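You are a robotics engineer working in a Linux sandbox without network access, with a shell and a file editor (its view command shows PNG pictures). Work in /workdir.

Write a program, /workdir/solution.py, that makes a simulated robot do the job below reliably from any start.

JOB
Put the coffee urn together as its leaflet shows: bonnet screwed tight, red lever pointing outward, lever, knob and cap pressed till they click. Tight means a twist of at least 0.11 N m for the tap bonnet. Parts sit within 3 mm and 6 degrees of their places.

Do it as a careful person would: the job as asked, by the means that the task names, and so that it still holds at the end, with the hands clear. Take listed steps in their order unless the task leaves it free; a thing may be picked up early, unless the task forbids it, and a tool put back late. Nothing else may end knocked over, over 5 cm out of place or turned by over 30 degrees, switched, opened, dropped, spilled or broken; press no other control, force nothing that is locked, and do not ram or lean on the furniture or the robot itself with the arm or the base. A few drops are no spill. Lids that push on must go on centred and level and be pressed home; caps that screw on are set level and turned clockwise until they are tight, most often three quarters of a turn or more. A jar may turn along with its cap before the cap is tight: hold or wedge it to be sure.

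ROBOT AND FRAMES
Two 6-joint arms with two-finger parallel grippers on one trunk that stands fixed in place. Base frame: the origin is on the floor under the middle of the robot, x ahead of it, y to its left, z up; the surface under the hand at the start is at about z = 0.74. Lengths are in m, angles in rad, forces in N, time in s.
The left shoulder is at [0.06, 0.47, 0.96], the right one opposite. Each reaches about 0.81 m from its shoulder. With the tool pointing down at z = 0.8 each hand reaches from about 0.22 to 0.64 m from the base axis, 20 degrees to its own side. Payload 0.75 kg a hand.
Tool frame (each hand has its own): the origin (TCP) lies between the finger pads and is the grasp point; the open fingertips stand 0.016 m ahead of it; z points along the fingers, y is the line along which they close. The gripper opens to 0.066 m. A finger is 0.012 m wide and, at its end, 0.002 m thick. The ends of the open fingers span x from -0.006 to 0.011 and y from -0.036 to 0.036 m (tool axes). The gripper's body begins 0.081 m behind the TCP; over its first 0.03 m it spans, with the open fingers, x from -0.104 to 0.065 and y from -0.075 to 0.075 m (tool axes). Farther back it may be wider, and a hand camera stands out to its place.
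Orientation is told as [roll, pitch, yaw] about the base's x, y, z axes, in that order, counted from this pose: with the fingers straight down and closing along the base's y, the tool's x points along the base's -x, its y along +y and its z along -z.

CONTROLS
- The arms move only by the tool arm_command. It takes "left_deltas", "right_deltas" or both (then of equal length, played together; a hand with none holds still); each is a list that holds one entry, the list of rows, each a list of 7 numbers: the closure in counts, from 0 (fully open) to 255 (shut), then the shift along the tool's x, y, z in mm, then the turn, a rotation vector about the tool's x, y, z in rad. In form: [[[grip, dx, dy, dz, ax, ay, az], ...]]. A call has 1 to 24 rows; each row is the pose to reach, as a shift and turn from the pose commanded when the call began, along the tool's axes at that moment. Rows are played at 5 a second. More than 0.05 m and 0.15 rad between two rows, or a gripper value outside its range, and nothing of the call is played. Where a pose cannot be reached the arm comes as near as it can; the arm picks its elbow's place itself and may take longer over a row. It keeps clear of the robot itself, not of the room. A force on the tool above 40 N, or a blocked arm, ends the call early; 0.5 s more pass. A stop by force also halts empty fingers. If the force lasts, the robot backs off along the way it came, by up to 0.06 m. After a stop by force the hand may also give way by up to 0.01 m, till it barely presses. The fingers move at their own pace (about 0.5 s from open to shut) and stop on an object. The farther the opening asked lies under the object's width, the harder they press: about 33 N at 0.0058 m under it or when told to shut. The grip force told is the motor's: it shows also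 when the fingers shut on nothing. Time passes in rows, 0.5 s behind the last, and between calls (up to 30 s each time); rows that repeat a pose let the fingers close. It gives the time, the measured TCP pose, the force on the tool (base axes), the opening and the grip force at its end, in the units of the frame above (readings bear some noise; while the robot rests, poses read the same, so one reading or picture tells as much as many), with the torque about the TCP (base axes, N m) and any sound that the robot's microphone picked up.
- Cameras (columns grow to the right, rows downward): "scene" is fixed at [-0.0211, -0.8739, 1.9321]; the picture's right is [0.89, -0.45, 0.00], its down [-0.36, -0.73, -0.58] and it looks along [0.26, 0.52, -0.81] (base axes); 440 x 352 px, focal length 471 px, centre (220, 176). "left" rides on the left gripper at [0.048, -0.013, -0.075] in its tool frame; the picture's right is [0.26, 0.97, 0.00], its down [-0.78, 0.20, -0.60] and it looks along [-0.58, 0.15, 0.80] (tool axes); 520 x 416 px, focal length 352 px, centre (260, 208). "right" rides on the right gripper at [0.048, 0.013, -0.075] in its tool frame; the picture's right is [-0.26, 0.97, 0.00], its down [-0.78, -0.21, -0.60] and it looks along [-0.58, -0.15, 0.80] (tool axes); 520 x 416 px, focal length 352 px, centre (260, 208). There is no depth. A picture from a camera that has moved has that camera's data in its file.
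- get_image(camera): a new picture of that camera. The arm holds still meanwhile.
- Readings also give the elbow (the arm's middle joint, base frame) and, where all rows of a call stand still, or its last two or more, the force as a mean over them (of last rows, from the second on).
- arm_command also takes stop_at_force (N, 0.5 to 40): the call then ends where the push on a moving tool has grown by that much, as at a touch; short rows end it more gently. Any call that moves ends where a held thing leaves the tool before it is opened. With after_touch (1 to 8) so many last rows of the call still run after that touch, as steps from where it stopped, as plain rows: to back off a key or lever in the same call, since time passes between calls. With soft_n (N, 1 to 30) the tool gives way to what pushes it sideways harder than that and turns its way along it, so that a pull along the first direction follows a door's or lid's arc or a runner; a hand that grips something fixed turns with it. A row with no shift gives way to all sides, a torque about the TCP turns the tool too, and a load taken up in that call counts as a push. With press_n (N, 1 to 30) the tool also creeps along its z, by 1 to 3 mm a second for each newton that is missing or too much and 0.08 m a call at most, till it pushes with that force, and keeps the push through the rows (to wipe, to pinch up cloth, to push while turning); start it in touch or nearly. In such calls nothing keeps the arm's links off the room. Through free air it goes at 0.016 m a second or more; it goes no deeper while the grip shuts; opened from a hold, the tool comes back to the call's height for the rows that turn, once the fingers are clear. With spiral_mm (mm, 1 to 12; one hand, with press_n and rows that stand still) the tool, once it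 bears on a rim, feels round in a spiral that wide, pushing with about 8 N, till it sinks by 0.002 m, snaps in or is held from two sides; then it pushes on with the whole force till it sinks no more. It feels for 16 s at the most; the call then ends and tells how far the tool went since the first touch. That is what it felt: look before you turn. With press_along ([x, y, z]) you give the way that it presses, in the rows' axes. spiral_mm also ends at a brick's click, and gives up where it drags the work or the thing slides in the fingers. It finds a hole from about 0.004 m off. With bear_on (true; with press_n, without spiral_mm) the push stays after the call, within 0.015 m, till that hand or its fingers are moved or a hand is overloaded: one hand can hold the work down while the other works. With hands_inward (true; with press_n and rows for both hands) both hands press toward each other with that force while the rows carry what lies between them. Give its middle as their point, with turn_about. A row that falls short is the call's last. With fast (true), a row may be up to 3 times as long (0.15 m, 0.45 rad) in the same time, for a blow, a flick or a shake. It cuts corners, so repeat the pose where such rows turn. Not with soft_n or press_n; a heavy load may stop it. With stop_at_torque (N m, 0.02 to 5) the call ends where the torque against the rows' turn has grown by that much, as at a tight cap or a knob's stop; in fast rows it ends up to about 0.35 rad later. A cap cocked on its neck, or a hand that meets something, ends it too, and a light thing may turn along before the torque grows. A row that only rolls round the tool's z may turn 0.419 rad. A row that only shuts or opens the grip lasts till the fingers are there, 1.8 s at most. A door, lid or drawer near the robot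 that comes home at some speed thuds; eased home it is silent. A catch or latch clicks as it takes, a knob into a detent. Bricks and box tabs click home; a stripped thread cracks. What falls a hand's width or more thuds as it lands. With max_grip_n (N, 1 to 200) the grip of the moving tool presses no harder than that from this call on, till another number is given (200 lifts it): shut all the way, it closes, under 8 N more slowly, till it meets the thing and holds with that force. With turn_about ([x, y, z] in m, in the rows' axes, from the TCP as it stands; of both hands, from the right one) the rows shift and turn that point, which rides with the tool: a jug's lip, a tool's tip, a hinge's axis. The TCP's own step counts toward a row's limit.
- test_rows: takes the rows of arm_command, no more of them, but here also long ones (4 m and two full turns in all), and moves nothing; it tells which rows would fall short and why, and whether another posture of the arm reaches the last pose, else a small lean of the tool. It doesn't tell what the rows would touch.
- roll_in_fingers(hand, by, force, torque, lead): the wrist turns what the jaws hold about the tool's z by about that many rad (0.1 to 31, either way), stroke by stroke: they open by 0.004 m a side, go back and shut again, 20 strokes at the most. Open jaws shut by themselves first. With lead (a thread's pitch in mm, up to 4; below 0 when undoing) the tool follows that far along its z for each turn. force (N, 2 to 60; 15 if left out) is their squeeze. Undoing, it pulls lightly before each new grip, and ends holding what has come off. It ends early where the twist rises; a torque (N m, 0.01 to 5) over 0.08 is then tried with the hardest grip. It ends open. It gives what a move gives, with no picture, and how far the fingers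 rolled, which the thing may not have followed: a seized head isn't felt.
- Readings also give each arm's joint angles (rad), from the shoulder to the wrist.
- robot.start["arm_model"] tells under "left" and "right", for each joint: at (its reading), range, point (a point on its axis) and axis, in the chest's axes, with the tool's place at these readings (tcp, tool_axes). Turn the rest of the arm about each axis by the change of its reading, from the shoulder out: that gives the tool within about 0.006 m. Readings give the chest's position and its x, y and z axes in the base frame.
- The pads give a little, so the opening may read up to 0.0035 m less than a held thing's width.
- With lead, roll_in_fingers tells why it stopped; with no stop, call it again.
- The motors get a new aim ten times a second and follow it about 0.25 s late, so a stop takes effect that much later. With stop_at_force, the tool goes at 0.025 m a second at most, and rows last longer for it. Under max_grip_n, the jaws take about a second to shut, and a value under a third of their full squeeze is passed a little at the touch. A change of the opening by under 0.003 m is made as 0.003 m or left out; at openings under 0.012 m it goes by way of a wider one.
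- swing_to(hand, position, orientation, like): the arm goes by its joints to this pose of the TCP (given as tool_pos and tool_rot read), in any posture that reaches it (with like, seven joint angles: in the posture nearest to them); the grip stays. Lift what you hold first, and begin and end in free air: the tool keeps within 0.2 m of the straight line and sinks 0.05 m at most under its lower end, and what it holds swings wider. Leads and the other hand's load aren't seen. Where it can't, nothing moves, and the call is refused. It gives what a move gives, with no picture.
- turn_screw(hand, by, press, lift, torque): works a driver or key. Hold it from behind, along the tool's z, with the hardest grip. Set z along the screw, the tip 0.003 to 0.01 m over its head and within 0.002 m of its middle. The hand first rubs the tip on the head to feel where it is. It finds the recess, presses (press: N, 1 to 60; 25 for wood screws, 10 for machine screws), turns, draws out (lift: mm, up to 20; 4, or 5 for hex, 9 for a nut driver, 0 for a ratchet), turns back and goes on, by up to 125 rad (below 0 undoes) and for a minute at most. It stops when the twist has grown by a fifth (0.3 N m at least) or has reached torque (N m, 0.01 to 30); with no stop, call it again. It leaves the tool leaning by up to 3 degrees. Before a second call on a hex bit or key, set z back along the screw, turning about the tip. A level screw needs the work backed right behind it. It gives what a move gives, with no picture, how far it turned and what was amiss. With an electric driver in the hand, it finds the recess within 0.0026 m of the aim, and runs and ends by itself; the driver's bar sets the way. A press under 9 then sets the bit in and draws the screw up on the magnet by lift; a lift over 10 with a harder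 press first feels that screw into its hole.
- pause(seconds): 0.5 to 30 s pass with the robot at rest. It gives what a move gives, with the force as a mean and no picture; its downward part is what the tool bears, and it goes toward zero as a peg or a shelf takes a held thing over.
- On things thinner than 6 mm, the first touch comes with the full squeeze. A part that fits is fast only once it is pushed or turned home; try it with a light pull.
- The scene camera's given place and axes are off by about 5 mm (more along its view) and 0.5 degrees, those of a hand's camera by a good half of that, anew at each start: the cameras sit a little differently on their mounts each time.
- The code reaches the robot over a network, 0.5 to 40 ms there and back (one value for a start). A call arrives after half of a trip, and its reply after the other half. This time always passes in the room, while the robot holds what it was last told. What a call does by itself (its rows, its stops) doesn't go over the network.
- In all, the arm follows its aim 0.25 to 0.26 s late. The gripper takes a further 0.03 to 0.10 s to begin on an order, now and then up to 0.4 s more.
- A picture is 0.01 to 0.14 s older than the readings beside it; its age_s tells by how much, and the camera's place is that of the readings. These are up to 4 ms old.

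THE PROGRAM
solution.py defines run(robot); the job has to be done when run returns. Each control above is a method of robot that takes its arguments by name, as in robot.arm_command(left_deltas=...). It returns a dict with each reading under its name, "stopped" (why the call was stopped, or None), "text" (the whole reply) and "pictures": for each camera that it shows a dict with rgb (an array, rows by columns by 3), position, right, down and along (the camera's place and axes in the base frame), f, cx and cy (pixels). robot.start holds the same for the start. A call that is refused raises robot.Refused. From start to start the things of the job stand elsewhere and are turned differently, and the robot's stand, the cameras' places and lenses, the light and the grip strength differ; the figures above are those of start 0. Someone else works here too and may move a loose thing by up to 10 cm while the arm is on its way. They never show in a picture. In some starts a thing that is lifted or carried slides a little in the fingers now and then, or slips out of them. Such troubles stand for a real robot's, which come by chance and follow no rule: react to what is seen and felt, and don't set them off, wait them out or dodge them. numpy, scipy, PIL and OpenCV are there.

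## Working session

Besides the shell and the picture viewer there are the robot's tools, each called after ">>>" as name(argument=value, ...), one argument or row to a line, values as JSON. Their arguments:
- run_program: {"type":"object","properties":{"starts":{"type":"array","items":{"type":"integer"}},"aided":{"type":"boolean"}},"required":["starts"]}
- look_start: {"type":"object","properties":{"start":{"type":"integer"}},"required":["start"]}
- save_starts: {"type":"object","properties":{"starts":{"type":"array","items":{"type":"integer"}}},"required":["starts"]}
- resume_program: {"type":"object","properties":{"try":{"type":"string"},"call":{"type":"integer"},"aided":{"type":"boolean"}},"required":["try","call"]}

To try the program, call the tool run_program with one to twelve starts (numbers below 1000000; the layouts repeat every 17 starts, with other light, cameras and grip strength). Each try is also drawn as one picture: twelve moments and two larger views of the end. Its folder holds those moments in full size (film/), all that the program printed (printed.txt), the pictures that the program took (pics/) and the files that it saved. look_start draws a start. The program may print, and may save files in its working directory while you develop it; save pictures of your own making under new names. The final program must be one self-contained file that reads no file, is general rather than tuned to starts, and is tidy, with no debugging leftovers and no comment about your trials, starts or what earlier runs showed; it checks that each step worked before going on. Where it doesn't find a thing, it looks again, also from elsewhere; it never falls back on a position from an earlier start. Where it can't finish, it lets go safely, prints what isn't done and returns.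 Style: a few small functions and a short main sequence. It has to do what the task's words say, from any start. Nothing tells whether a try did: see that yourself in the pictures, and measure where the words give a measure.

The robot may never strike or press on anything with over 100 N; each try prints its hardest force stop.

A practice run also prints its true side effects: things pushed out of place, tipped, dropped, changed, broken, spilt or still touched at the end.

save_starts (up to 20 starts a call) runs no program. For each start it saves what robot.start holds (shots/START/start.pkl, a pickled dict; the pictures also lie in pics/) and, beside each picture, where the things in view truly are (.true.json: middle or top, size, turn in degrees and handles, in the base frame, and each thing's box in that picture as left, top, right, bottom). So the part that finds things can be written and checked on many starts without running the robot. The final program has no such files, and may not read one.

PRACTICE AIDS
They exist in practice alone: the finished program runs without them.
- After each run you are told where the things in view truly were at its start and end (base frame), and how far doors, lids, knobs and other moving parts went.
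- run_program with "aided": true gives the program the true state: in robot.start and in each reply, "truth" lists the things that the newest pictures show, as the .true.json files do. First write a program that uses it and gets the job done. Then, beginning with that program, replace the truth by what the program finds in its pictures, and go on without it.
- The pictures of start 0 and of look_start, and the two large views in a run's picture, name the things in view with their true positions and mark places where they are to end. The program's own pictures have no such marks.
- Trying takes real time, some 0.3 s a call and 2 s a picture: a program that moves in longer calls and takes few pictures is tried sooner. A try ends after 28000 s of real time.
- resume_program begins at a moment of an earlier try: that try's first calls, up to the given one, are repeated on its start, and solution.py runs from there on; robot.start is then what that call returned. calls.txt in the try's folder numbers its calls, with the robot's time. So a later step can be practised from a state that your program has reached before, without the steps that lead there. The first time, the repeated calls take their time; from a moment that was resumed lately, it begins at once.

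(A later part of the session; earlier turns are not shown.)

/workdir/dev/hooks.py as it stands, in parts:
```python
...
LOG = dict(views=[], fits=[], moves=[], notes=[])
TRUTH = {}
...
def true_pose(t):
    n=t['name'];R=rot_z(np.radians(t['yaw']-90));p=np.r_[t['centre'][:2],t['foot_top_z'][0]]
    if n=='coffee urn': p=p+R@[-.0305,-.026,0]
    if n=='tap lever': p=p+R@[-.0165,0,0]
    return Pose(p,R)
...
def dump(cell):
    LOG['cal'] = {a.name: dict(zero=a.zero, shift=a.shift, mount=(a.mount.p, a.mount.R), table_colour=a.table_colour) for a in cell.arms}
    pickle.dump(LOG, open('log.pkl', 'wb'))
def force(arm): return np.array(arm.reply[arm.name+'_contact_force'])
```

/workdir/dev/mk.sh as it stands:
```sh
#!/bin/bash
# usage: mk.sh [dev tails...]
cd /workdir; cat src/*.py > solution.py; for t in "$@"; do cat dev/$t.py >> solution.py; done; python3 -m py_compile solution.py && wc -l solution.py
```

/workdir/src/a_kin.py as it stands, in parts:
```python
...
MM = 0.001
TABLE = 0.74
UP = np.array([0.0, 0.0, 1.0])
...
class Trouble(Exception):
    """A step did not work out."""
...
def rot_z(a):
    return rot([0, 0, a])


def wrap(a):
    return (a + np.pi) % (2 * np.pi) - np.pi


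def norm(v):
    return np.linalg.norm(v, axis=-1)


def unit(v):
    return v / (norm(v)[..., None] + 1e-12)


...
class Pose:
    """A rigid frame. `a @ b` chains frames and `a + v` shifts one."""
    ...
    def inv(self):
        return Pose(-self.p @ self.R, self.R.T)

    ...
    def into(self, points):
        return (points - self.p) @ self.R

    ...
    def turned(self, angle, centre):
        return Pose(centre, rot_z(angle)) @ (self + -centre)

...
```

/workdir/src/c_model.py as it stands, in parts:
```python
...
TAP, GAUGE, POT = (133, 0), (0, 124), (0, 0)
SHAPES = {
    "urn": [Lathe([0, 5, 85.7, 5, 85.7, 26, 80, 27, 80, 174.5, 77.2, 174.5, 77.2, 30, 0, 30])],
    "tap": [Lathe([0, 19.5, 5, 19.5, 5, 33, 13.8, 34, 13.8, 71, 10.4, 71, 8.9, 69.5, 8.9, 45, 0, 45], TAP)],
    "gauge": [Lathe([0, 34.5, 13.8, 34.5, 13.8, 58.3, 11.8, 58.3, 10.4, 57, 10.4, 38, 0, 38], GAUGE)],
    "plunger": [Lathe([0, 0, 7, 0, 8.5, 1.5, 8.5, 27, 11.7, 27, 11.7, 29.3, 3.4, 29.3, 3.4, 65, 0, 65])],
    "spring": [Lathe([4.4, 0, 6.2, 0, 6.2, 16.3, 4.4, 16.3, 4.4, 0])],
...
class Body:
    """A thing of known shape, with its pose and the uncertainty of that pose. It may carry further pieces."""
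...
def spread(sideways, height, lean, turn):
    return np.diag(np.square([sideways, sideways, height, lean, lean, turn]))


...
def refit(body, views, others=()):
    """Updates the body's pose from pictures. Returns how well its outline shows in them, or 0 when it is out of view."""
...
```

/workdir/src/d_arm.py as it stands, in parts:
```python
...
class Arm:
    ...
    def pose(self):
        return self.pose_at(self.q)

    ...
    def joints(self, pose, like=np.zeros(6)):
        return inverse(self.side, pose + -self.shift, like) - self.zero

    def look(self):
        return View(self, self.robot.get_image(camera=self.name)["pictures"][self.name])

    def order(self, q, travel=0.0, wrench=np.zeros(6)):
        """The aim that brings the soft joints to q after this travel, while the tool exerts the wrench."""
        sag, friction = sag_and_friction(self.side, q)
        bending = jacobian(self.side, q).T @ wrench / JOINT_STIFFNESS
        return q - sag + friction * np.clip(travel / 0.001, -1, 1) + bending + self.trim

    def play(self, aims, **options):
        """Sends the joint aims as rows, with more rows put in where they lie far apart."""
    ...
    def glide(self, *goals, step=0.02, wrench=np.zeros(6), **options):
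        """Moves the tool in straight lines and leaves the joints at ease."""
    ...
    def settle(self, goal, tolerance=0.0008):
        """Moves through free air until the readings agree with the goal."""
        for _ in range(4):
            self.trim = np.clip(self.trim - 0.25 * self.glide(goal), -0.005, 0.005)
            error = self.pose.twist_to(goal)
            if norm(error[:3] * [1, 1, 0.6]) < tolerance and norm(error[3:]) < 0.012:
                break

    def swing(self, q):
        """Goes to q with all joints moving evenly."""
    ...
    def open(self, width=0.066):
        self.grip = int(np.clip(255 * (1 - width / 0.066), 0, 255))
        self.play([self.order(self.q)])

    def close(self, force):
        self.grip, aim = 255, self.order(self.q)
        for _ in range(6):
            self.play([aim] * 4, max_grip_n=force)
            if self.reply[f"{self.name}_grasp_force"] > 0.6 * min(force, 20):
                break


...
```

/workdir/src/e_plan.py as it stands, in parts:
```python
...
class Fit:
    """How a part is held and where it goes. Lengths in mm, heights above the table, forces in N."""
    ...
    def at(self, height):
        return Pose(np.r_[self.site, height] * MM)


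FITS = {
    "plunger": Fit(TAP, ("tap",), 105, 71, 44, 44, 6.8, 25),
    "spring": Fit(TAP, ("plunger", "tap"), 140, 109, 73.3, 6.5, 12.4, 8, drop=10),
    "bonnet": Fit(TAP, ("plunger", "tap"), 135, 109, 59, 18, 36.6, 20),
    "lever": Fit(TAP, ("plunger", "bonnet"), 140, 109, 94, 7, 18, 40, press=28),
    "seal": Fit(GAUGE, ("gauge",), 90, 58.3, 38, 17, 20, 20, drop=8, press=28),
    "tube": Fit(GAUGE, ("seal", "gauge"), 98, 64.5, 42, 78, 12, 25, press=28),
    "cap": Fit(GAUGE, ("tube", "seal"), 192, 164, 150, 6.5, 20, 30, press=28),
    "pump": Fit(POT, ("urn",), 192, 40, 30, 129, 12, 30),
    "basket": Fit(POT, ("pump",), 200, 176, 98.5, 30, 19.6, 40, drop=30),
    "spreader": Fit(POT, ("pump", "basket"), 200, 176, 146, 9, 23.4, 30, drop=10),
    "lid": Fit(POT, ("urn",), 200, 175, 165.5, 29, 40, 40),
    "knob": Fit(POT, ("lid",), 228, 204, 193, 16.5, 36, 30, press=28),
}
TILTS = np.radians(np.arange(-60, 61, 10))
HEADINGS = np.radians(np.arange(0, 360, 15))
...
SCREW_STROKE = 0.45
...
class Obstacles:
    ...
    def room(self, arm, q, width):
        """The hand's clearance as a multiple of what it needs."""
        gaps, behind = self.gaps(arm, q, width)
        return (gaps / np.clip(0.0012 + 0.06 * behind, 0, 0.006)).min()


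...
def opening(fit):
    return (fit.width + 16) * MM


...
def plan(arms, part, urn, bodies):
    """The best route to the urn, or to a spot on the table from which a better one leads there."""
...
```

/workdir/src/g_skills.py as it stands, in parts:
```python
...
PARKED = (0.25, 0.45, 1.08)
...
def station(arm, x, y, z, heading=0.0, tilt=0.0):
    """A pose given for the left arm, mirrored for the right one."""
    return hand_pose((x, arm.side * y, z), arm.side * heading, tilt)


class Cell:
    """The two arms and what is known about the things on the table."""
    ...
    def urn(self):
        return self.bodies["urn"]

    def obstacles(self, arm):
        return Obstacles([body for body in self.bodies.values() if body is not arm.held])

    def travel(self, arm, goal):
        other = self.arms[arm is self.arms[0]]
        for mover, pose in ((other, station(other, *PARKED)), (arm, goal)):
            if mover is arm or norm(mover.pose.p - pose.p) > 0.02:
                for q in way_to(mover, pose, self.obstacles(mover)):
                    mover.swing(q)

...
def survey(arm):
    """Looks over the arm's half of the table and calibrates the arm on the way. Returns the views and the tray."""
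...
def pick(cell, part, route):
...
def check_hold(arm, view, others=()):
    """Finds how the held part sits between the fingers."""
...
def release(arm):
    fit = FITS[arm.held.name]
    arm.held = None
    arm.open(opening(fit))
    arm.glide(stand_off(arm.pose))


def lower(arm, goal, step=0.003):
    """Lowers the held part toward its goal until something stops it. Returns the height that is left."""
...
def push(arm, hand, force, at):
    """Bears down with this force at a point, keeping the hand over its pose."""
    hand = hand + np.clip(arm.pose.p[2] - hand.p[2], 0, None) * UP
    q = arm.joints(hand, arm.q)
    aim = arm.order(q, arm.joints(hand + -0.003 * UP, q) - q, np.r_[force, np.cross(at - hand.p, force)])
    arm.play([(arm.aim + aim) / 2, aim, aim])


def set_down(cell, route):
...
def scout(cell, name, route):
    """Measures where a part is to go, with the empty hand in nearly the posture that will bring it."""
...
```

View /workdir/start0/pics/000_scene.png

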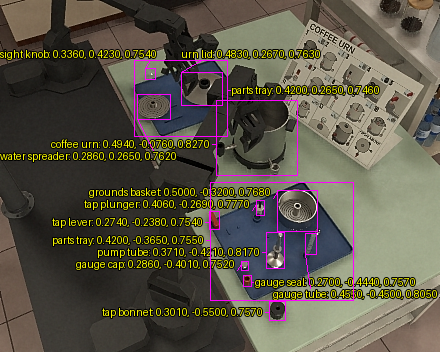

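```bash
cd /workdir; python3 - <<'E'
import re
s=open('src/e_plan.py').read()
a=s.index('FITS = {'); b=s.index('TILTS =')
s=s[:a]+'''FITS = {
    "plunger": Fit(TAP, ("tap",), 105, 71, 44, 44, 6.8, 25),
    "spring": Fit(TAP, ("plunger", "tap"), 140, 109, 73.3, 6.5, 12.4, 8, drop=10),
    "bonnet": Fit(TAP, ("plunger", "tap"), 135, 109, 66, 18, 36.6, 20),
    "lever": Fit(TAP, ("plunger", "bonnet"), 140, 109, 100, 7, 18, 40, press=28),
    "seal": Fit(GAUGE, ("gauge",), 90, 58.3, 44, 19, 20, 4, drop=4, press=28),
    "tube": Fit(GAUGE, ("seal", "gauge"), 98, 70.5, 45, 78, 12, 25, press=28),
    "cap": Fit(GAUGE, ("tube", "seal"), 192, 166.6, 154, 6.5, 20, 30, press=28),
    "pump": Fit(POT, ("urn",), 192, 48, 40, 129, 12, 30),
    "basket": Fit(POT, ("pump",), 210, 185.7, 108.5, 30, 19.6, 40, drop=30),
    "spreader": Fit(POT, ("pump", "basket"), 210, 185.7, 156, 9, 23.4, 30, drop=10),
    "lid": Fit(POT, ("urn",), 205, 175, 165.5, 29, 40, 40),
    "knob": Fit(POT, ("lid",), 228, 204, 193, 16.5, 36, 30, press=28),
}
'''+s[b:]
open('src/e_plan.py','w').write(s)
s=open('src/c_model.py').read()
s=s.replace("10.4, 57, 10.4, 38, 0, 38]","10.4, 57, 10.4, 44, 0, 44]").replace("77.2, 174.5, 77.2, 30, 0, 30]","77.2, 174.5, 77.2, 40, 0, 40]")
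open('src/c_model.py','w').write(s)
E
cat > dev/m1.py <<'E'
import traceback, os
def glance(arm, site, rest, sigma=1.2):
    view = arm.look(); check_hold(arm, view, [site, rest])
    site.covariance = spread(sigma * MM, 0.8 * MM, 0.0005, 0.0005)
    refit(site, [view], [rest, arm.held])
def truth(name):
    t = TRUTH[name]; u = TRUTH['urn']; up = true_pose(u)
    print('   TRUTH', name, f"v{t['view']}/{len(LOG['views'])-1}", 'z', (np.array(t['foot_top_z'])-TABLE)*1000, 'lat', up.into(np.array(t['centre']))[:2]*1000, 'tilt', t['tilt'], 'yaw', t['yaw']-u['yaw'], 'urn', up.p*1000, u['yaw'], u['tilt'], u['foot_top_z'])
def mech(cell, name):
    part, fit = cell.bodies[name], FITS[name]
    print('==', name, time.strftime('%X'))
    for _ in range(3):
        route = plan(cell.arms, part, cell.urn, list(cell.bodies.values()))
        print(' route', route.arm.name, round(route.cost, 1), 'tilt', round(np.degrees(np.arctan2(-route.grasp.R[2,0], -route.grasp.R[2,2]))), route.spot and route.spot.p*1000)
        if route.cost == np.inf: raise Trouble('no route')
        if not route.spot: break
        pick(cell, part, route); set_down(cell, route)
    arm = route.arm
    site, rest = scout(cell, name, route)
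    pick(cell, part, route)
    print(' width', round(arm.width*1000,1), arm.reply[arm.name+'_grasp_force'])
    goal = lambda h: site.pose @ fit.at(h) @ Pose(R=rot_z(route.turn))
    hand = lambda h: goal(h) @ arm.in_hand.inv()
    height = lambda: site.pose.into(part.pose.p)[2]*1000
    lat = lambda: (part.pose.p-goal(height()).p)[:2]*1000
    def rep(tag): print(f' {tag} h {height():.1f} lat', lat(), f'lean {np.degrees(part.pose.lean):.1f} F', force(arm), 'T', np.array(arm.reply[arm.name+'_wrist_torque'])*100)
    cell.travel(arm, hand(fit.arrive))
    check_hold(arm, arm.look(), [site, rest])
    arm.settle(hand(fit.entry + 6)); rep('hover')
    sighted = fit.site != POT or name == 'knob'
    floor = next((h for h in np.arange(fit.seat - 8, fit.entry) if cell.obstacles(arm).room(arm, arm.joints(hand(h), arm.q), arm.width) > 0.6), fit.entry)
    print(' floor', floor)
    for k in range(7):
        if sighted and k < 3: glance(arm, site, rest)
        elif k: site.pose += 0.002 * rot_z(2.4 * k)[:, 0]
        arm.settle(hand(fit.entry + 3)); rep('hover')
        left = lower(arm, goal(floor)); rep('lowered')
        if height() < fit.entry - 2.5 or name == 'pump': break
        arm.look(); truth(name)
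        push(arm, hand(floor), -5 * UP, part.pose.p); rep('push 5')
        if height() < fit.entry - 2.5 or (fit.press and k == 1): break
        arm.glide(arm.pose + 0.005 * UP)
    arm.look(); truth(name)
    inward = -unit(goal(0).p - site.pose.p) * (fit.site != POT)
    if fit.press:
        if name == 'seal': arm.close(6)
        for F in (4, 8, 12, 16, 20, 24, 28):
            push(arm, hand(floor), -F * UP + inward * max(F - 8, 0) * 0.45, part.pose.p + 0.015 * UP); rep(f'push {F}')
            if F in (12, 20, 28): arm.look(); truth(name)
            if 'click' in arm.reply['text'] or norm(lat()) > 7 or height() < fit.seat - 8: break
        arm.play([arm.order(arm.q)] * 2); rep('ease')
    elif name == 'bonnet': screw(cell, arm, part, rep)
    elif name != 'spring':
        push(arm, hand(floor), -4 * UP, part.pose.p); rep('push 4'); arm.play([arm.order(arm.q)] * 2)
    release(arm); arm.look(); truth(name)
    del cell.bodies[name]
    t = TRUTH[name]; z = (t['foot_top_z'][0]-TABLE)*1000
    if norm(true_pose(TRUTH['urn']).into(true_pose(t).p)[:2] - np.array(fit.site) * MM) > 0.008: raise Trouble('not placed')
    cell.urn.pieces[name] = fit.at(z)
    for nxt, f in FITS.items():
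        if (name, nxt) in (('seal', 'tube'), ('tube', 'cap'), ('pump', 'basket'), ('pump', 'spreader'), ('lid', 'knob')):
            d = z + SHAPES[name][0].top * 1000 - f.entry; f.entry += d; f.seat += d; f.arrive += d
def screw(cell, arm, part, rep):
    fit = FITS['bonnet']; centre = part.pose.p.copy(); mid = arm.pose; tight = 0
    push(arm, mid + -0.02 * UP, -6 * UP, part.pose.p); rep('push 6')
    for k in range(22):
        a0 = 0 if k == 0 else SCREW_STROKE
        for a in np.linspace(a0, -SCREW_STROKE, 3)[1:]:
            q = arm.q; z = arm.pose.p[2] - mid.p[2]; aims = []
            for b in np.linspace(wrap(arm.pose.yaw - mid.yaw), a, 6)[1:]:
                before, q = q, arm.joints(mid.turned(b, centre) + z * UP, q); aims.append(arm.order(q, q - before, np.r_[-5 * UP, 0, 0, 0]))
            arm.play(aims + aims[-1:] * 2, stop_at_torque=0.3); got = wrap(arm.pose.yaw-mid.yaw); rep(f'turn {k} {np.degrees(a):.0f} got {np.degrees(got):.1f}')
            if arm.reply['stopped']: tight += 1; break
        arm.play([arm.order(arm.q)] * 2); z = arm.pose.p[2] - mid.p[2]
        arm.open(opening(fit))
        if tight >= 2: return
        arm.glide(*[mid.turned(a, centre) + z * UP for a in np.linspace(wrap(arm.pose.yaw - mid.yaw), SCREW_STROKE, 7)[1:]]); arm.settle(mid.turned(SCREW_STROKE, centre) + z * UP, 0.0012)
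        arm.look(); truth('bonnet')
        arm.close(fit.squeeze)
GROUPS = dict(tap=['plunger', 'spring', 'bonnet', 'lever'], gauge=['seal', 'tube', 'cap'], pot=['pump', 'basket', 'spreader', 'lid', 'knob'])
def run(robot):
    cell = Cell(robot)
    try:
        for arm in cell.arms: arm.swing(arm.joints(station(arm, *PARKED)))
        for arm in cell.arms:
            views, tray = survey(arm); cell.bodies[tray.name] = tray
        for n, t in TRUTH.items(): cell.bodies[n] = Body(n, true_pose(t))
        u = TRUTH['urn']['centre']; print('cwd', os.getcwd(), u)
        for group in ORDER(u):
            for name in GROUPS[group]:
                try: mech(cell, name)
                except Trouble as e:
                    print('TROUBLE', e)
                    for arm in cell.arms:
                        if arm.held: release(arm)
                    break
    except Exception: traceback.print_exc(file=__import__('sys').stdout)
    dump(cell)
    print('.\n' * 12)
def ORDER(u):
    near = lambda x, y: abs(u[0] * 1000 - x) + abs(u[1] * 1000 - y) < 5
    if near(543, -79) or near(500, -106): return ['tap']
    if near(509, 16): return ['gauge', 'pot']
    return ['pot', 'gauge']
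E
dev/mk.sh hooks m1; python3 dev/t7.py 18 21 23 33 
```

```text
1173 solution.py
1 plun r10 c0.5 | spri r20 c0.7 | bonn r20 c0.7 | leve r10 c0.6 | seal r20 c0.8 | tube r10 c0.4 | cap r10 c0.4 | pump r40 c1.0 | bask r30 c1.0 | spre l50 c1.8 | lid l50 c2.0 | knob l50 c1.8 11s
4 plun r20 c0.6 | spri r20 c0.7 | bonn r30 c1.2 | leve r20 c1.7 | seal r20 c0.8 | tube r20 c0.5 | cap r20 c0.5 | pump r50 c1.7 | bask r40 c2.0 | spre l30 c1.0 | lid l30 c0.7 | knob l30 c0.9 10s
6 plun r10 c0.5 | spri r20 c0.8 | bonn r20 c0.8 | leve r-0 c1.0 | seal r20 c0.6 | tube r-0 c0.3 | cap r10 c1.1 | pump r30 c0.6 | bask r20 c0.5 | spre r40 c1.8 | lid l50 c1.9 | knob l50 c2.3 11s
16 plun r10 c0.5 | spri r10 c0.7 | bonn r20 c0.7 | leve r-0 c0.7 | seal r20 c0.8 | tube r10 c0.4 | cap r10 c0.4 | pump r40 c1.0 | bask r30 c0.8 | spre l50 c2.0 | lid l50 c2.0 | knob l50 c1.4 10s
```

>>> run_program(
  starts=[18,21,23,33],
  aided=true,
)

```text
start 18: the program ran to its end; ended at 513 s after 384 calls; force stops 0; side effects: none; picture: runs/015_start18/film.png
truly, at the start (base frame, m): coffee urn middle [0.543, -0.079, 0.827], turned -94.0 degrees; pump tube middle [0.47, -0.542, 0.813], turned 136.0 degrees; grounds basket middle [0.515, -0.353, 0.768], turned 70.0 degrees; water spreader middle [0.342, 0.244, 0.761], turned -86.0 degrees; urn lid middle [0.491, 0.321, 0.763], turned -86.0 degrees; tap plunger middle [0.248, -0.323, 0.773], turned -163.0 degrees; tap spring middle [0.323, -0.48, 0.752], turned 121.0 degrees; gauge seal middle [0.292, -0.335, 0.757], turned 41.0 degrees; gauge tube middle [0.455, -0.45, 0.805], turned -90.0 degrees; sight knob middle [0.331, 0.404, 0.758], turned -12.0 degrees; tap bonnet middle [0.35, -0.403, 0.761], turned -54.0 degrees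; tap lever middle [0.284, -0.243, 0.754], turned -157.0 degrees; gauge cap middle [0.349, -0.314, 0.752], turned -73.0 degrees; parts tray middle [0.43, 0.302, 0.746], turned -86.0 degrees; parts tray middle [0.42, -0.365, 0.755], turned -90.0 degrees
truly, at the end (base frame, m): coffee urn middle [0.541, -0.079, 0.827], turned -94.0 degrees; pump tube middle [0.47, -0.542, 0.813], turned 136.0 degrees; grounds basket middle [0.515, -0.353, 0.768], turned 70.0 degrees; water spreader middle [0.342, 0.244, 0.761], turned -86.0 degrees; urn lid middle [0.491, 0.321, 0.763], turned -86.0 degrees; gauge seal middle [0.292, -0.335, 0.757], turned 41.0 degrees; gauge tube middle [0.455, -0.45, 0.805], turned -90.0 degrees; tap bonnet middle [0.438, -0.047, 0.821], turned 49.0 degrees; tap lever middle [0.421, -0.046, 0.849], turned -93.0 degrees; gauge cap middle [0.349, -0.314, 0.752], turned -73.0 degrees; parts tray middle [0.42, -0.365, 0.755], turned -90.0 degrees; parts tray middle [0.43, 0.302, 0.746], turned -86.0 degrees; coffee urn leaflet middle [0.86, -0.089, 0.873], turned -99.0 degrees
740.0] -94.0 0 [0.74, 0.915]
 turn 21 0 got 0.7 h 65.6 lat [ 0.4 -1.2] lean 0.7 F [-2.8 -3.7  6.2] T [11.0 -7.0 15.0]
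 turn 21 -26 got -24.7 h 63.1 lat [-0.1 -1.6] lean 1.0 F [-3.5 -5.6  5.1] T [ 21.0 -10.0  28.0]
   TRUTH bonnet v58/58 z [64.0 98.0] lat [135.6   0.3] tilt 0 yaw 142.0 urn [574.2 -56.2 740.0] -94.0 0 [0.74, 0.915]
   TRUTH bonnet v59/59 z [64.0 98.0] lat [136.5   0.3] tilt 0 yaw 143.0 urn [574.2 -56.2 740.0] -94.0 0 [0.74, 0.915]
== lever 21:32:42
 route right 0.6 tilt 10 None
  fit21 v61 scout urn+tap q0.56 d [-1.3 -0.8 -0.2  0.0 -0.0  0.4]
  fit22 v61 scout plunger+bonnet q0.46 d [-0.7 -0.1  0.7  0.0 -0.0  0.0]
  fit23 v62 pick lever q0.60 d [-2.6 -0.4  0.4  0.2  0.0 -0.6]
  fit24 v63 pick lever q0.58 d [-0.3  0.1  0.4  0.3  0.1  0.1]
 width 16.8 32.8
  fit25 v64 check_hold lever q0.48 d [-0.2 -0.9  1.1 -0.0  0.3  0.0]
 hover h 115.1 lat [-0.0 -0.3] lean 0.8 F [0.8 1.7 0.1] T [-9.0  9.0 -1.0]
 floor 93
  fit26 v65 check_hold lever q0.51 d [-0.6  0.0 -0.4  0.0  0.1  0.0]
  fit27 v65 glance plunger+bonnet q0.52 d [-0.2  0.3  0.1  0.0 -0.0 -0.0]
 hover h 111.3 lat [-0.3 -0.4] lean 0.7 F [-1.9 -2.3 -0.9] T [  8.0 -15.0   2.0]
 lowered h 98.8 lat [1.1 0.6] lean 0.6 F [4.9 3.9 4.8] T [-19.0  12.0  -1.0]
   TRUTH lever v66/66 z [ 98.0 121.0] lat [152.6   0.5] tilt 3 yaw 1.0 urn [573.2 -55.2 740.0] -94.0 0 [0.74, 0.915]
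 push 4 h 98.7 lat [0.8 0.2] lean 0.6 F [1.4 1.6 8.4] T [-2.0 -5.0  4.0]
 push 8 h 98.5 lat [ 0.8 -0.2] lean 0.4 F [-1.4 -1.0 11.9] T [10.0 -8.0  0.0]
 push 12 h 97.8 lat [ 1.5 -0.4] lean 0.2 F [-0.5  3.2 15.9] T [-4.0 15.0 -4.0]
   TRUTH lever v67/67 z [ 97.0 120.0] lat [152.5   1.5] tilt 4 yaw 1.0 urn [573.2 -55.2 740.0] -94.0 0 [0.74, 0.915]
  TEXT 504.9 None ['heard: snap']
 push 16 h 97.1 lat [1.6 0.2] lean 0.7 F [-0.1  8.8 20.6] T [-19.0  23.0  -6.0]
 push 20 h 96.2 lat [2.9 0.2] lean 1.6 F [-4.2  7.6 21.6] T [ 6.0 24.0  0.0]
   TRUTH lever v68/68 z [ 99.0 119.0] lat [152.5   1.5] tilt 0 yaw 1.0 urn [573.2 -55.2 740.0] -94.0 0 [0.74, 0.915]
 push 24 h 95.7 lat [3.3 0.1] lean 2.2 F [-8.5  5.9 26.1] T [19.0 16.0 -1.0]
 push 28 h 91.8 lat [4.8 0.2] lean 2.8 F [-11.5   6.5  24.7] T [40.0 22.0 15.0]
   TRUTH lever v69/69 z [ 99.0 119.0] lat [152.5   1.5] tilt 0 yaw 1.0 urn [573.2 -55.2 740.0] -94.0 0 [0.74, 0.915]
 ease h 92.8 lat [3.4 0.2] lean 2.7 F [-5.5 -8.3 -6.3] T [ 42.0 -17.0  12.0]
   TRUTH lever v70/70 z [ 99.0 119.0] lat [152.5   1.5] tilt 0 yaw 1.0 urn [573.2 -55.2 740.0] -94.0 0 [0.74, 0.915]
.
.
.
.
.
.
.
.
.
.
.
.

start 21: the program ran to its end; ended at 417 s after 367 calls; force stops 1, the hardest at 42 N; side effects: none; picture: runs/015_start21/film.png
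truly, at the start (base frame, m): coffee urn middle [0.509, 0.016, 0.827], turned -93.0 degrees; pump tube middle [0.39, -0.432, 0.813], turned -167.0 degrees; grounds basket middle [0.5, -0.22, 0.768], turned -90.0 degrees; water spreader middle [0.343, 0.399, 0.759], turned -162.0 degrees; urn lid middle [0.501, 0.441, 0.763], turned -80.0 degrees; tap plunger middle [0.368, -0.176, 0.777], turned -24.0 degrees; tap spring middle [0.319, -0.286, 0.752], turned 114.0 degrees; gauge seal middle [0.288, -0.345, 0.757], turned -71.0 degrees; gauge tube middle [0.455, -0.35, 0.805], turned -90.0 degrees; sight knob middle [0.294, 0.507, 0.758], turned -99.0 degrees; tap bonnet middle [0.295, -0.434, 0.757], turned 95.0 degrees; tap lever middle [0.263, -0.156, 0.754], turned -113.0 degrees; gauge cap middle [0.451, -0.459, 0.748], turned 180.0 degrees; parts tray middle [0.42, -0.265, 0.755], turned -90.0 degrees
truly, at the end (base frame, m): coffee urn middle [0.508, 0.016, 0.827], turned -93.0 degrees; pump tube middle [0.537, 0.04, 0.851], turned -34.0 degrees; water spreader middle [0.537, 0.04, 0.905], turned -72.0 degrees; urn lid middle [0.536, 0.041, 0.927], turned -38.0 degrees; tap plunger middle [0.368, -0.176, 0.777], turned -24.0 degrees; tap spring middle [0.319, -0.286, 0.752], turned 114.0 degrees; gauge seal middle [0.528, -0.083, 0.81], turned 67.0 degrees; gauge tube middle [0.525, -0.08, 0.847], turned -1.0 degrees; sight knob middle [0.536, 0.041, 0.952], turned -60.0 degrees; tap bonnet middle [0.295, -0.434, 0.757], turned 95.0 degrees; gauge cap middle [0.521, -0.076, 0.904], turned 132.0 degrees; coffee urn leaflet middle [0.82, 0.171, 0.873], turned -86.0 degrees; parts tray middle [0.42, -0.265, 0.755], turned -90.0 degrees
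lance lid q0.48 d [-0.2 -0.0  0.0  0.0 -0.0  0.0]
  TEXT 396.7 None ['stops so far: 1, the hardest at 42 N']
  TEXT 398.0 None ['stops so far: 1, the hardest at 42 N']
  TEXT 399.4 None ['stops so far: 1, the hardest at 42 N']
 hover h 207.5 lat [0.3 0.2] lean 0.3 F [-3.9  4.5 -2.7] T [-11.0  -9.0   0.0]
  TEXT 400.7 None ['stops so far: 1, the hardest at 42 N']
  TEXT 402.1 None ['stops so far: 1, the hardest at 42 N']
  TEXT 403.4 None ['stops so far: 1, the hardest at 42 N']
  TEXT 404.7 None ['stops so far: 1, the hardest at 42 N']
 lowered h 199.0 lat [ 0.3 -0.0] lean 0.4 F [-5.0  4.7 -1.5] T [-15.0  -9.0   3.0]
   TRUTH knob v77/77 z [199.0 229.0] lat [ 3.8 -0.4] tilt 1 yaw 34.0 urn [540.8  40.4 740.0] -93.0 0 [0.74, 0.915]
  TEXT 405.9 None ['stops so far: 1, the hardest at 42 N']
 push 4 h 198.4 lat [-0.4  0.6] lean 0.1 F [ 4.3 -3.7  1.7] T [-6.0  2.0 -2.0]
  TEXT 407.0 None ['stops so far: 1, the hardest at 42 N']
 push 8 h 197.8 lat [-1.1  0.9] lean 0.1 F [ 5.6 -4.8  5.6] T [-16.0 -21.0  -1.0]
  TEXT 408.1 None ['stops so far: 1, the hardest at 42 N']
 push 12 h 197.8 lat [-1.3  1.0] lean 0.1 F [ 5.6 -5.4  9.3] T [-29.0 -15.0  -1.0]
   TRUTH knob v78/78 z [198.0 227.0] lat [ 4.9 -1.4] tilt 0 yaw 34.0 urn [540.8  40.4 740.0] -93.0 0 [0.74, 0.915]
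  TEXT 409.3 None ['stops so far: 1, the hardest at 42 N']
 push 16 h 197.5 lat [-1.3  1.3] lean 0.4 F [ 12.0 -11.0  17.4] T [-22.0  -4.0   1.0]
  TEXT 410.4 None ['heard: snap', 'stops so far: 1, the hardest at 42 N']
 push 20 h 197.2 lat [-3.1  1.6] lean 0.7 F [ 13.8 -12.7  21.7] T [-10.0 -12.0   2.0]
   TRUTH knob v79/79 z [197.0 227.0] lat [ 5.9 -1.3] tilt 2 yaw 33.0 urn [539.8  40.4 739.0] -93.0 0 [0.739, 0.916]
  TEXT 411.5 None ['stops so far: 1, the hardest at 42 N']
 push 24 h 196.7 lat [-4.0  2.3] lean 1.0 F [ 12.7 -13.4  23.5] T [-28.0 -21.0   5.0]
  TEXT 412.7 None ['stops so far: 1, the hardest at 42 N']
 push 28 h 195.1 lat [-4.8  3.4] lean 1.5 F [  9.9 -11.3  24.3] T [-34.0 -39.0   9.0]
   TRUTH knob v80/80 z [197.0 228.0] lat [ 5.9 -1.3] tilt 2 yaw 33.0 urn [539.8  40.4 739.0] -93.0 1 [0.739, 0.917]
  TEXT 413.8 None ['stops so far: 1, the hardest at 42 N']
 ease h 194.6 lat [-2.5  2.6] lean 1.0 F [ 3.6 -3.5 -0.2] T [-19.0  -9.0  -1.0]
  TEXT 415.1 None ['stops so far: 1, the hardest at 42 N']
  TEXT 417.0 None ['stops so far: 1, the hardest at 42 N']
   TRUTH knob v81/81 z [197.0 226.0] lat [ 3.8 -0.4] tilt 0 yaw 33.0 urn [539.8  40.4 740.0] -93.0 0 [0.74, 0.915]
.
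.
.
.
.
.
.
.
.
.
.
.

start 23: the program ran to its end; ended at 514 s after 386 calls; force stops 0; side effects: none; picture: runs/015_start23/film.png
truly, at the start (base frame, m): coffee urn middle [0.5, -0.106, 0.827], turned -98.0 degrees; pump tube middle [0.482, -0.494, 0.817], turned 108.0 degrees; grounds basket middle [0.45, -0.37, 0.768], turned -90.0 degrees; water spreader middle [0.279, 0.201, 0.761], turned -93.0 degrees; urn lid middle [0.436, 0.26, 0.763], turned -93.0 degrees; tap plunger middle [0.289, -0.32, 0.777], turned -48.0 degrees; tap spring middle [0.33, -0.49, 0.752], turned -4.0 degrees; gauge seal middle [0.505, -0.58, 0.753], turned -79.0 degrees; gauge tube middle [0.405, -0.5, 0.805], turned -90.0 degrees; sight knob middle [0.247, 0.351, 0.758], turned 55.0 degrees; tap bonnet middle [0.26, -0.524, 0.761], turned -103.0 degrees; tap lever middle [0.238, -0.286, 0.754], turned 9.0 degrees; gauge cap middle [0.543, -0.524, 0.748], turned -179.0 degrees; parts tray middle [0.37, -0.415, 0.755], turned -90.0 degrees; parts tray middle [0.374, 0.248, 0.746], turned -93.0 degrees
truly, at the end (base frame, m): coffee urn middle [0.499, -0.106, 0.827], turned -98.0 degrees; pump tube middle [0.485, -0.494, 0.817], turned 106.0 degrees; grounds basket middle [0.456, -0.369, 0.768], turned -92.0 degrees; water spreader middle [0.279, 0.201, 0.761], turned -93.0 degrees; urn lid middle [0.436, 0.26, 0.763], turned -93.0 degrees; gauge seal middle [0.505, -0.58, 0.753], turned -79.0 degrees; gauge tube middle [0.407, -0.498, 0.805], turned -92.0 degrees; sight knob middle [0.247, 0.351, 0.758], turned 55.0 degrees; tap bonnet middle [0.398, -0.065, 0.821], turned 174.0 degrees; tap lever middle [0.382, -0.064, 0.849], turned -95.0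 degrees; gauge cap middle [0.544, -0.524, 0.748], turned -178.0 degrees; parts tray middle [0.374, 0.248, 0.746], turned -93.0 degrees; parts tray middle [0.375, -0.412, 0.755], turned -92.0 degrees; coffee urn leaflet middle [0.8, 0.004, 0.873], turned -81.0 degrees
[0.74, 0.915]
 turn 21 0 got 1.5 h 61.0 lat [-1.3 -0.4] lean 0.9 F [-2.6 -3.1  8.0] T [ 4.0 13.0 32.0]
 turn 21 -26 got -25.9 h 58.1 lat [-1.2  0.2] lean 1.6 F [-2.1 -6.5  6.7] T [42.0 -8.0 22.0]
   TRUTH bonnet v58/58 z [64.0 98.0] lat [136.1   0.4] tilt 0 yaw 272.0 urn [532.8 -84.5 740.0] -98.0 0 [0.74, 0.915]
   TRUTH bonnet v59/59 z [64.0 98.0] lat [136.2  -0.5] tilt 0 yaw 272.0 urn [532.8 -84.5 740.0] -98.0 0 [0.74, 0.915]
== lever 21:32:47
 route right 0.8 tilt 10 None
  fit21 v61 scout urn+tap q0.57 d [-1.4 -0.2 -0.3  0.0  0.0 -0.1]
  fit22 v61 scout plunger+bonnet q0.47 d [-0.0 -0.0  0.3  0.0  0.0 -0.0]
  fit23 v62 pick lever q0.55 d [ 2.3  0.5 -0.6 -0.1 -0.0  1.3]
  fit24 v63 pick lever q0.55 d [-0.3  0.5 -0.6  0.1  0.1  0.6]
 width 16.8 32.8
  fit25 v64 check_hold lever q0.43 d [ 0.1 -0.5 -0.7  0.0 -0.3 -0.2]
 hover h 117.4 lat [-0.0  2.3] lean 0.4 F [3.0 2.1 0.6] T [-11.0   6.0  -1.0]
 floor 92
  fit26 v65 check_hold lever q0.43 d [ 0.0  0.0 -0.4  0.0 -0.1 -0.0]
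  fit27 v65 glance plunger+bonnet q0.47 d [-0.9  0.4  0.4  0.0 -0.0 -0.0]
 hover h 111.1 lat [ 0.0 -0.3] lean 0.4 F [3.1 3.3 0.2] T [-8.0 11.0 -2.0]
 lowered h 95.6 lat [0.1 0.3] lean 0.2 F [-1.0 -1.1  1.8] T [12.0 -8.0  5.0]
   TRUTH lever v66/66 z [ 99.0 121.0] lat [152.3  -0.3] tilt 3 yaw 3.0 urn [532.8 -84.5 740.0] -98.0 0 [0.74, 0.915]
 push 4 h 95.2 lat [-0.1  0.1] lean 0.4 F [ 0.9  2.0 10.4] T [-12.0   3.0   0.0]
  TEXT 504.0 None ['heard: snap']
 push 8 h 94.3 lat [-0.0  0.0] lean 0.6 F [-2.6 -4.6 13.6] T [ 15.0 -17.0   5.0]
 push 12 h 94.2 lat [ 0.1 -0.1] lean 0.6 F [-3.8 -2.3 18.7] T [15.0 11.0 -4.0]
   TRUTH lever v67/67 z [ 99.0 119.0] lat [152.2   0.7] tilt 1 yaw 3.0 urn [532.8 -84.5 740.0] -98.0 0 [0.74, 0.915]
 push 16 h 94.1 lat [ 0.3 -0.1] lean 0.4 F [-6.3  0.3 22.1] T [ 15.0  22.0 -11.0]
 push 20 h 93.7 lat [ 0.6 -0.2] lean 0.5 F [-7.4  4.0 29.1] T [ 6.0 31.0 -9.0]
   TRUTH lever v68/68 z [ 99.0 119.0] lat [152.2   0.7] tilt 0 yaw 3.0 urn [532.8 -84.5 740.0] -98.0 0 [0.74, 0.915]
 push 24 h 93.0 lat [ 1.0 -0.3] lean 0.9 F [-14.4  -0.6  27.6] T [41.0 19.0 -5.0]
 push 28 h 91.7 lat [ 2.0 -0.2] lean 1.7 F [-11.5   7.4  29.8] T [15.0 36.0 -5.0]
   TRUTH lever v69/69 z [ 99.0 119.0] lat [152.2   0.7] tilt 0 yaw 3.0 urn [532.8 -84.5 740.0] -98.0 0 [0.74, 0.915]
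 ease h 91.4 lat [ 1.6 -0.5] lean 1.7 F [ 0.5  1.7 -1.5] T [ 7.0 -2.0  1.0]
   TRUTH lever v70/70 z [ 99.0 119.0] lat [152.2   0.7] tilt 0 yaw 3.0 urn [532.8 -84.5 740.0] -98.0 0 [0.74, 0.915]
.
.
.
.
.
.
.
.
.
.
.
.

start 33: the program ran to its end; ended at 387 s after 322 calls; force stops 2, the hardest at 48 N; side effects: none; picture: runs/015_start33/film.png
truly, at the start (base frame, m): coffee urn middle [0.53, -0.079, 0.827], turned -92.0 degrees; pump tube middle [0.524, -0.451, 0.817], turned 129.0 degrees; grounds basket middle [0.5, -0.32, 0.768], turned -90.0 degrees; water spreader middle [0.305, 0.262, 0.762], turned 15.0 degrees; urn lid middle [0.482, 0.28, 0.763], turned -90.0 degrees; tap plunger middle [0.248, -0.351, 0.773], turned -85.0 degrees; tap spring middle [0.386, -0.434, 0.752], turned -65.0 degrees; gauge seal middle [0.404, -0.394, 0.757], turned -36.0 degrees; gauge tube middle [0.455, -0.45, 0.805], turned -90.0 degrees; sight knob middle [0.371, 0.425, 0.754], turned 137.0 degrees; tap bonnet middle [0.391, -0.531, 0.757], turned 65.0 degrees; tap lever middle [0.311, -0.287, 0.754], turned -90.0 degrees; gauge cap middle [0.335, -0.354, 0.752], turned -1.0 degrees; parts tray middle [0.42, 0.265, 0.746], turned -90.0 degrees; parts tray middle [0.42, -0.365, 0.755], turned -90.0 degrees
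truly, at the end (base frame, m): coffee urn middle [0.53, -0.078, 0.827], turned -92.0 degrees; urn lid middle [0.557, -0.052, 0.927], turned -92.0 degrees; tap plunger middle [0.248, -0.351, 0.773], turned -85.0 degrees; tap spring middle [0.386, -0.434, 0.752], turned -65.0 degrees; gauge seal middle [0.553, -0.176, 0.806], turned 140.0 degrees; gauge tube middle [0.548, -0.174, 0.847], turned 6.0 degrees; sight knob middle [0.557, -0.052, 0.952], turned 135.0 degrees; tap bonnet middle [0.391, -0.531, 0.757], turned 65.0 degrees; tap lever middle [0.311, -0.287, 0.754], turned -90.0 degrees; gauge cap middle [0.335, -0.354, 0.752], turned -1.0 degrees; coffee urn leaflet middle [0.82, -0.108, 0.873], turned -80.0 degrees; parts tray middle [0.42, -0.365, 0.755], turned -90.0 degrees; parts tray middle [0.42, 0.265, 0.746], turned -90.0 degrees
N']
  TEXT 356.7 None ['stops so far: 2, the hardest at 48 N']
 width 10.9 20.6
  fit38 v65 check_hold tube q0.52 d [0.2 0.7 0.2 0.5 0.0 0.0]
  TEXT 361.9 None ['stops so far: 2, the hardest at 48 N']
  TEXT 363.3 None ['stops so far: 2, the hardest at 48 N']
  TEXT 364.6 None ['stops so far: 2, the hardest at 48 N']
  TEXT 365.9 None ['stops so far: 2, the hardest at 48 N']
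 hover h 86.6 lat [1.6 1.4] lean 0.6 F [5.4 3.1 2.0] T [-6.0  1.0 -1.0]
 floor 45.00000000000004
  fit39 v66 check_hold tube q0.54 d [-0.0  0.0 -0.0  0.1  0.1  0.0]
  fit40 v66 glance gauge+seal q0.38 d [ 0.3 -0.2 -0.1  0.0  0.0  0.0]
  TEXT 367.4 None ['stops so far: 2, the hardest at 48 N']
  TEXT 368.8 None ['stops so far: 2, the hardest at 48 N']
  TEXT 370.1 None ['stops so far: 2, the hardest at 48 N']
  TEXT 371.5 None ['stops so far: 2, the hardest at 48 N']
 hover h 82.1 lat [-0.5 -0.2] lean 0.4 F [ 2.0  0.8 -0.3] T [ 6.0 -3.0  0.0]
  TEXT 372.8 None ['stops so far: 2, the hardest at 48 N']
  TEXT 374.1 None ['stops so far: 2, the hardest at 48 N']
  TEXT 375.4 None ['stops so far: 2, the hardest at 48 N']
  TEXT 376.8 None ['stops so far: 2, the hardest at 48 N']
  TEXT 378.1 None ['stops so far: 2, the hardest at 48 N']
 lowered h 70.7 lat [1.3 0.3] lean 0.5 F [7.1 3.8 3.9] T [-14.0  25.0   4.0]
   TRUTH tube v67/67 z [ 71.0 193.0] lat [  3.0 127.1] tilt 0 yaw 90.0 urn [561.4 -53.1 740.0] -92.0 0 [0.74, 0.915]
  TEXT 379.3 None ['stops so far: 2, the hardest at 48 N']
 push 4 h 68.9 lat [0.8 0.4] lean 0.5 F [-0.7  0.7  7.1] T [ 9.0 -2.0  0.0]
  TEXT 380.4 None ['stops so far: 2, the hardest at 48 N']
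 push 8 h 64.9 lat [ 0.1 -1.7] lean 1.2 F [2.3 1.2 8.0] T [20.0 -8.0 -1.0]
  TEXT 381.5 None ['stops so far: 2, the hardest at 48 N']
 push 12 h 50.4 lat [-3.8 -1.5] lean 1.3 F [ 4.6 -0.3  5.3] T [-15.0 -12.0   1.0]
   TRUTH tube v68/68 z [ 50.0 173.0] lat [  6.0 127.2] tilt 4 yaw 89.0 urn [561.4 -53.1 740.0] -92.0 0 [0.74, 0.915]
  TEXT 382.7 None ['stops so far: 2, the hardest at 48 N']
 push 16 h 45.0 lat [-3.6 10.7] lean 1.1 F [ 8.1  0.0 16.0] T [-16.0  -6.0   0.0]
  TEXT 383.6 None ['stops so far: 2, the hardest at 48 N']
 ease h 45.4 lat [-3.2 10.9] lean 1.0 F [-4.0 -3.4 -2.5] T [  7.0 -18.0   2.0]
  TEXT 385.3 None ['stops so far: 2, the hardest at 48 N']
  TEXT 387.3 None ['stops so far: 2, the hardest at 48 N']
   TRUTH tube v69/69 z [ 46.0 169.0] lat [  9.2 121.3] tilt 7 yaw 98.0 urn [561.4 -53.1 740.0] -92.0 0 [0.74, 0.915]
TROUBLE not placed
.
.
.
.
.
.
.
.
.
.
.
.
```

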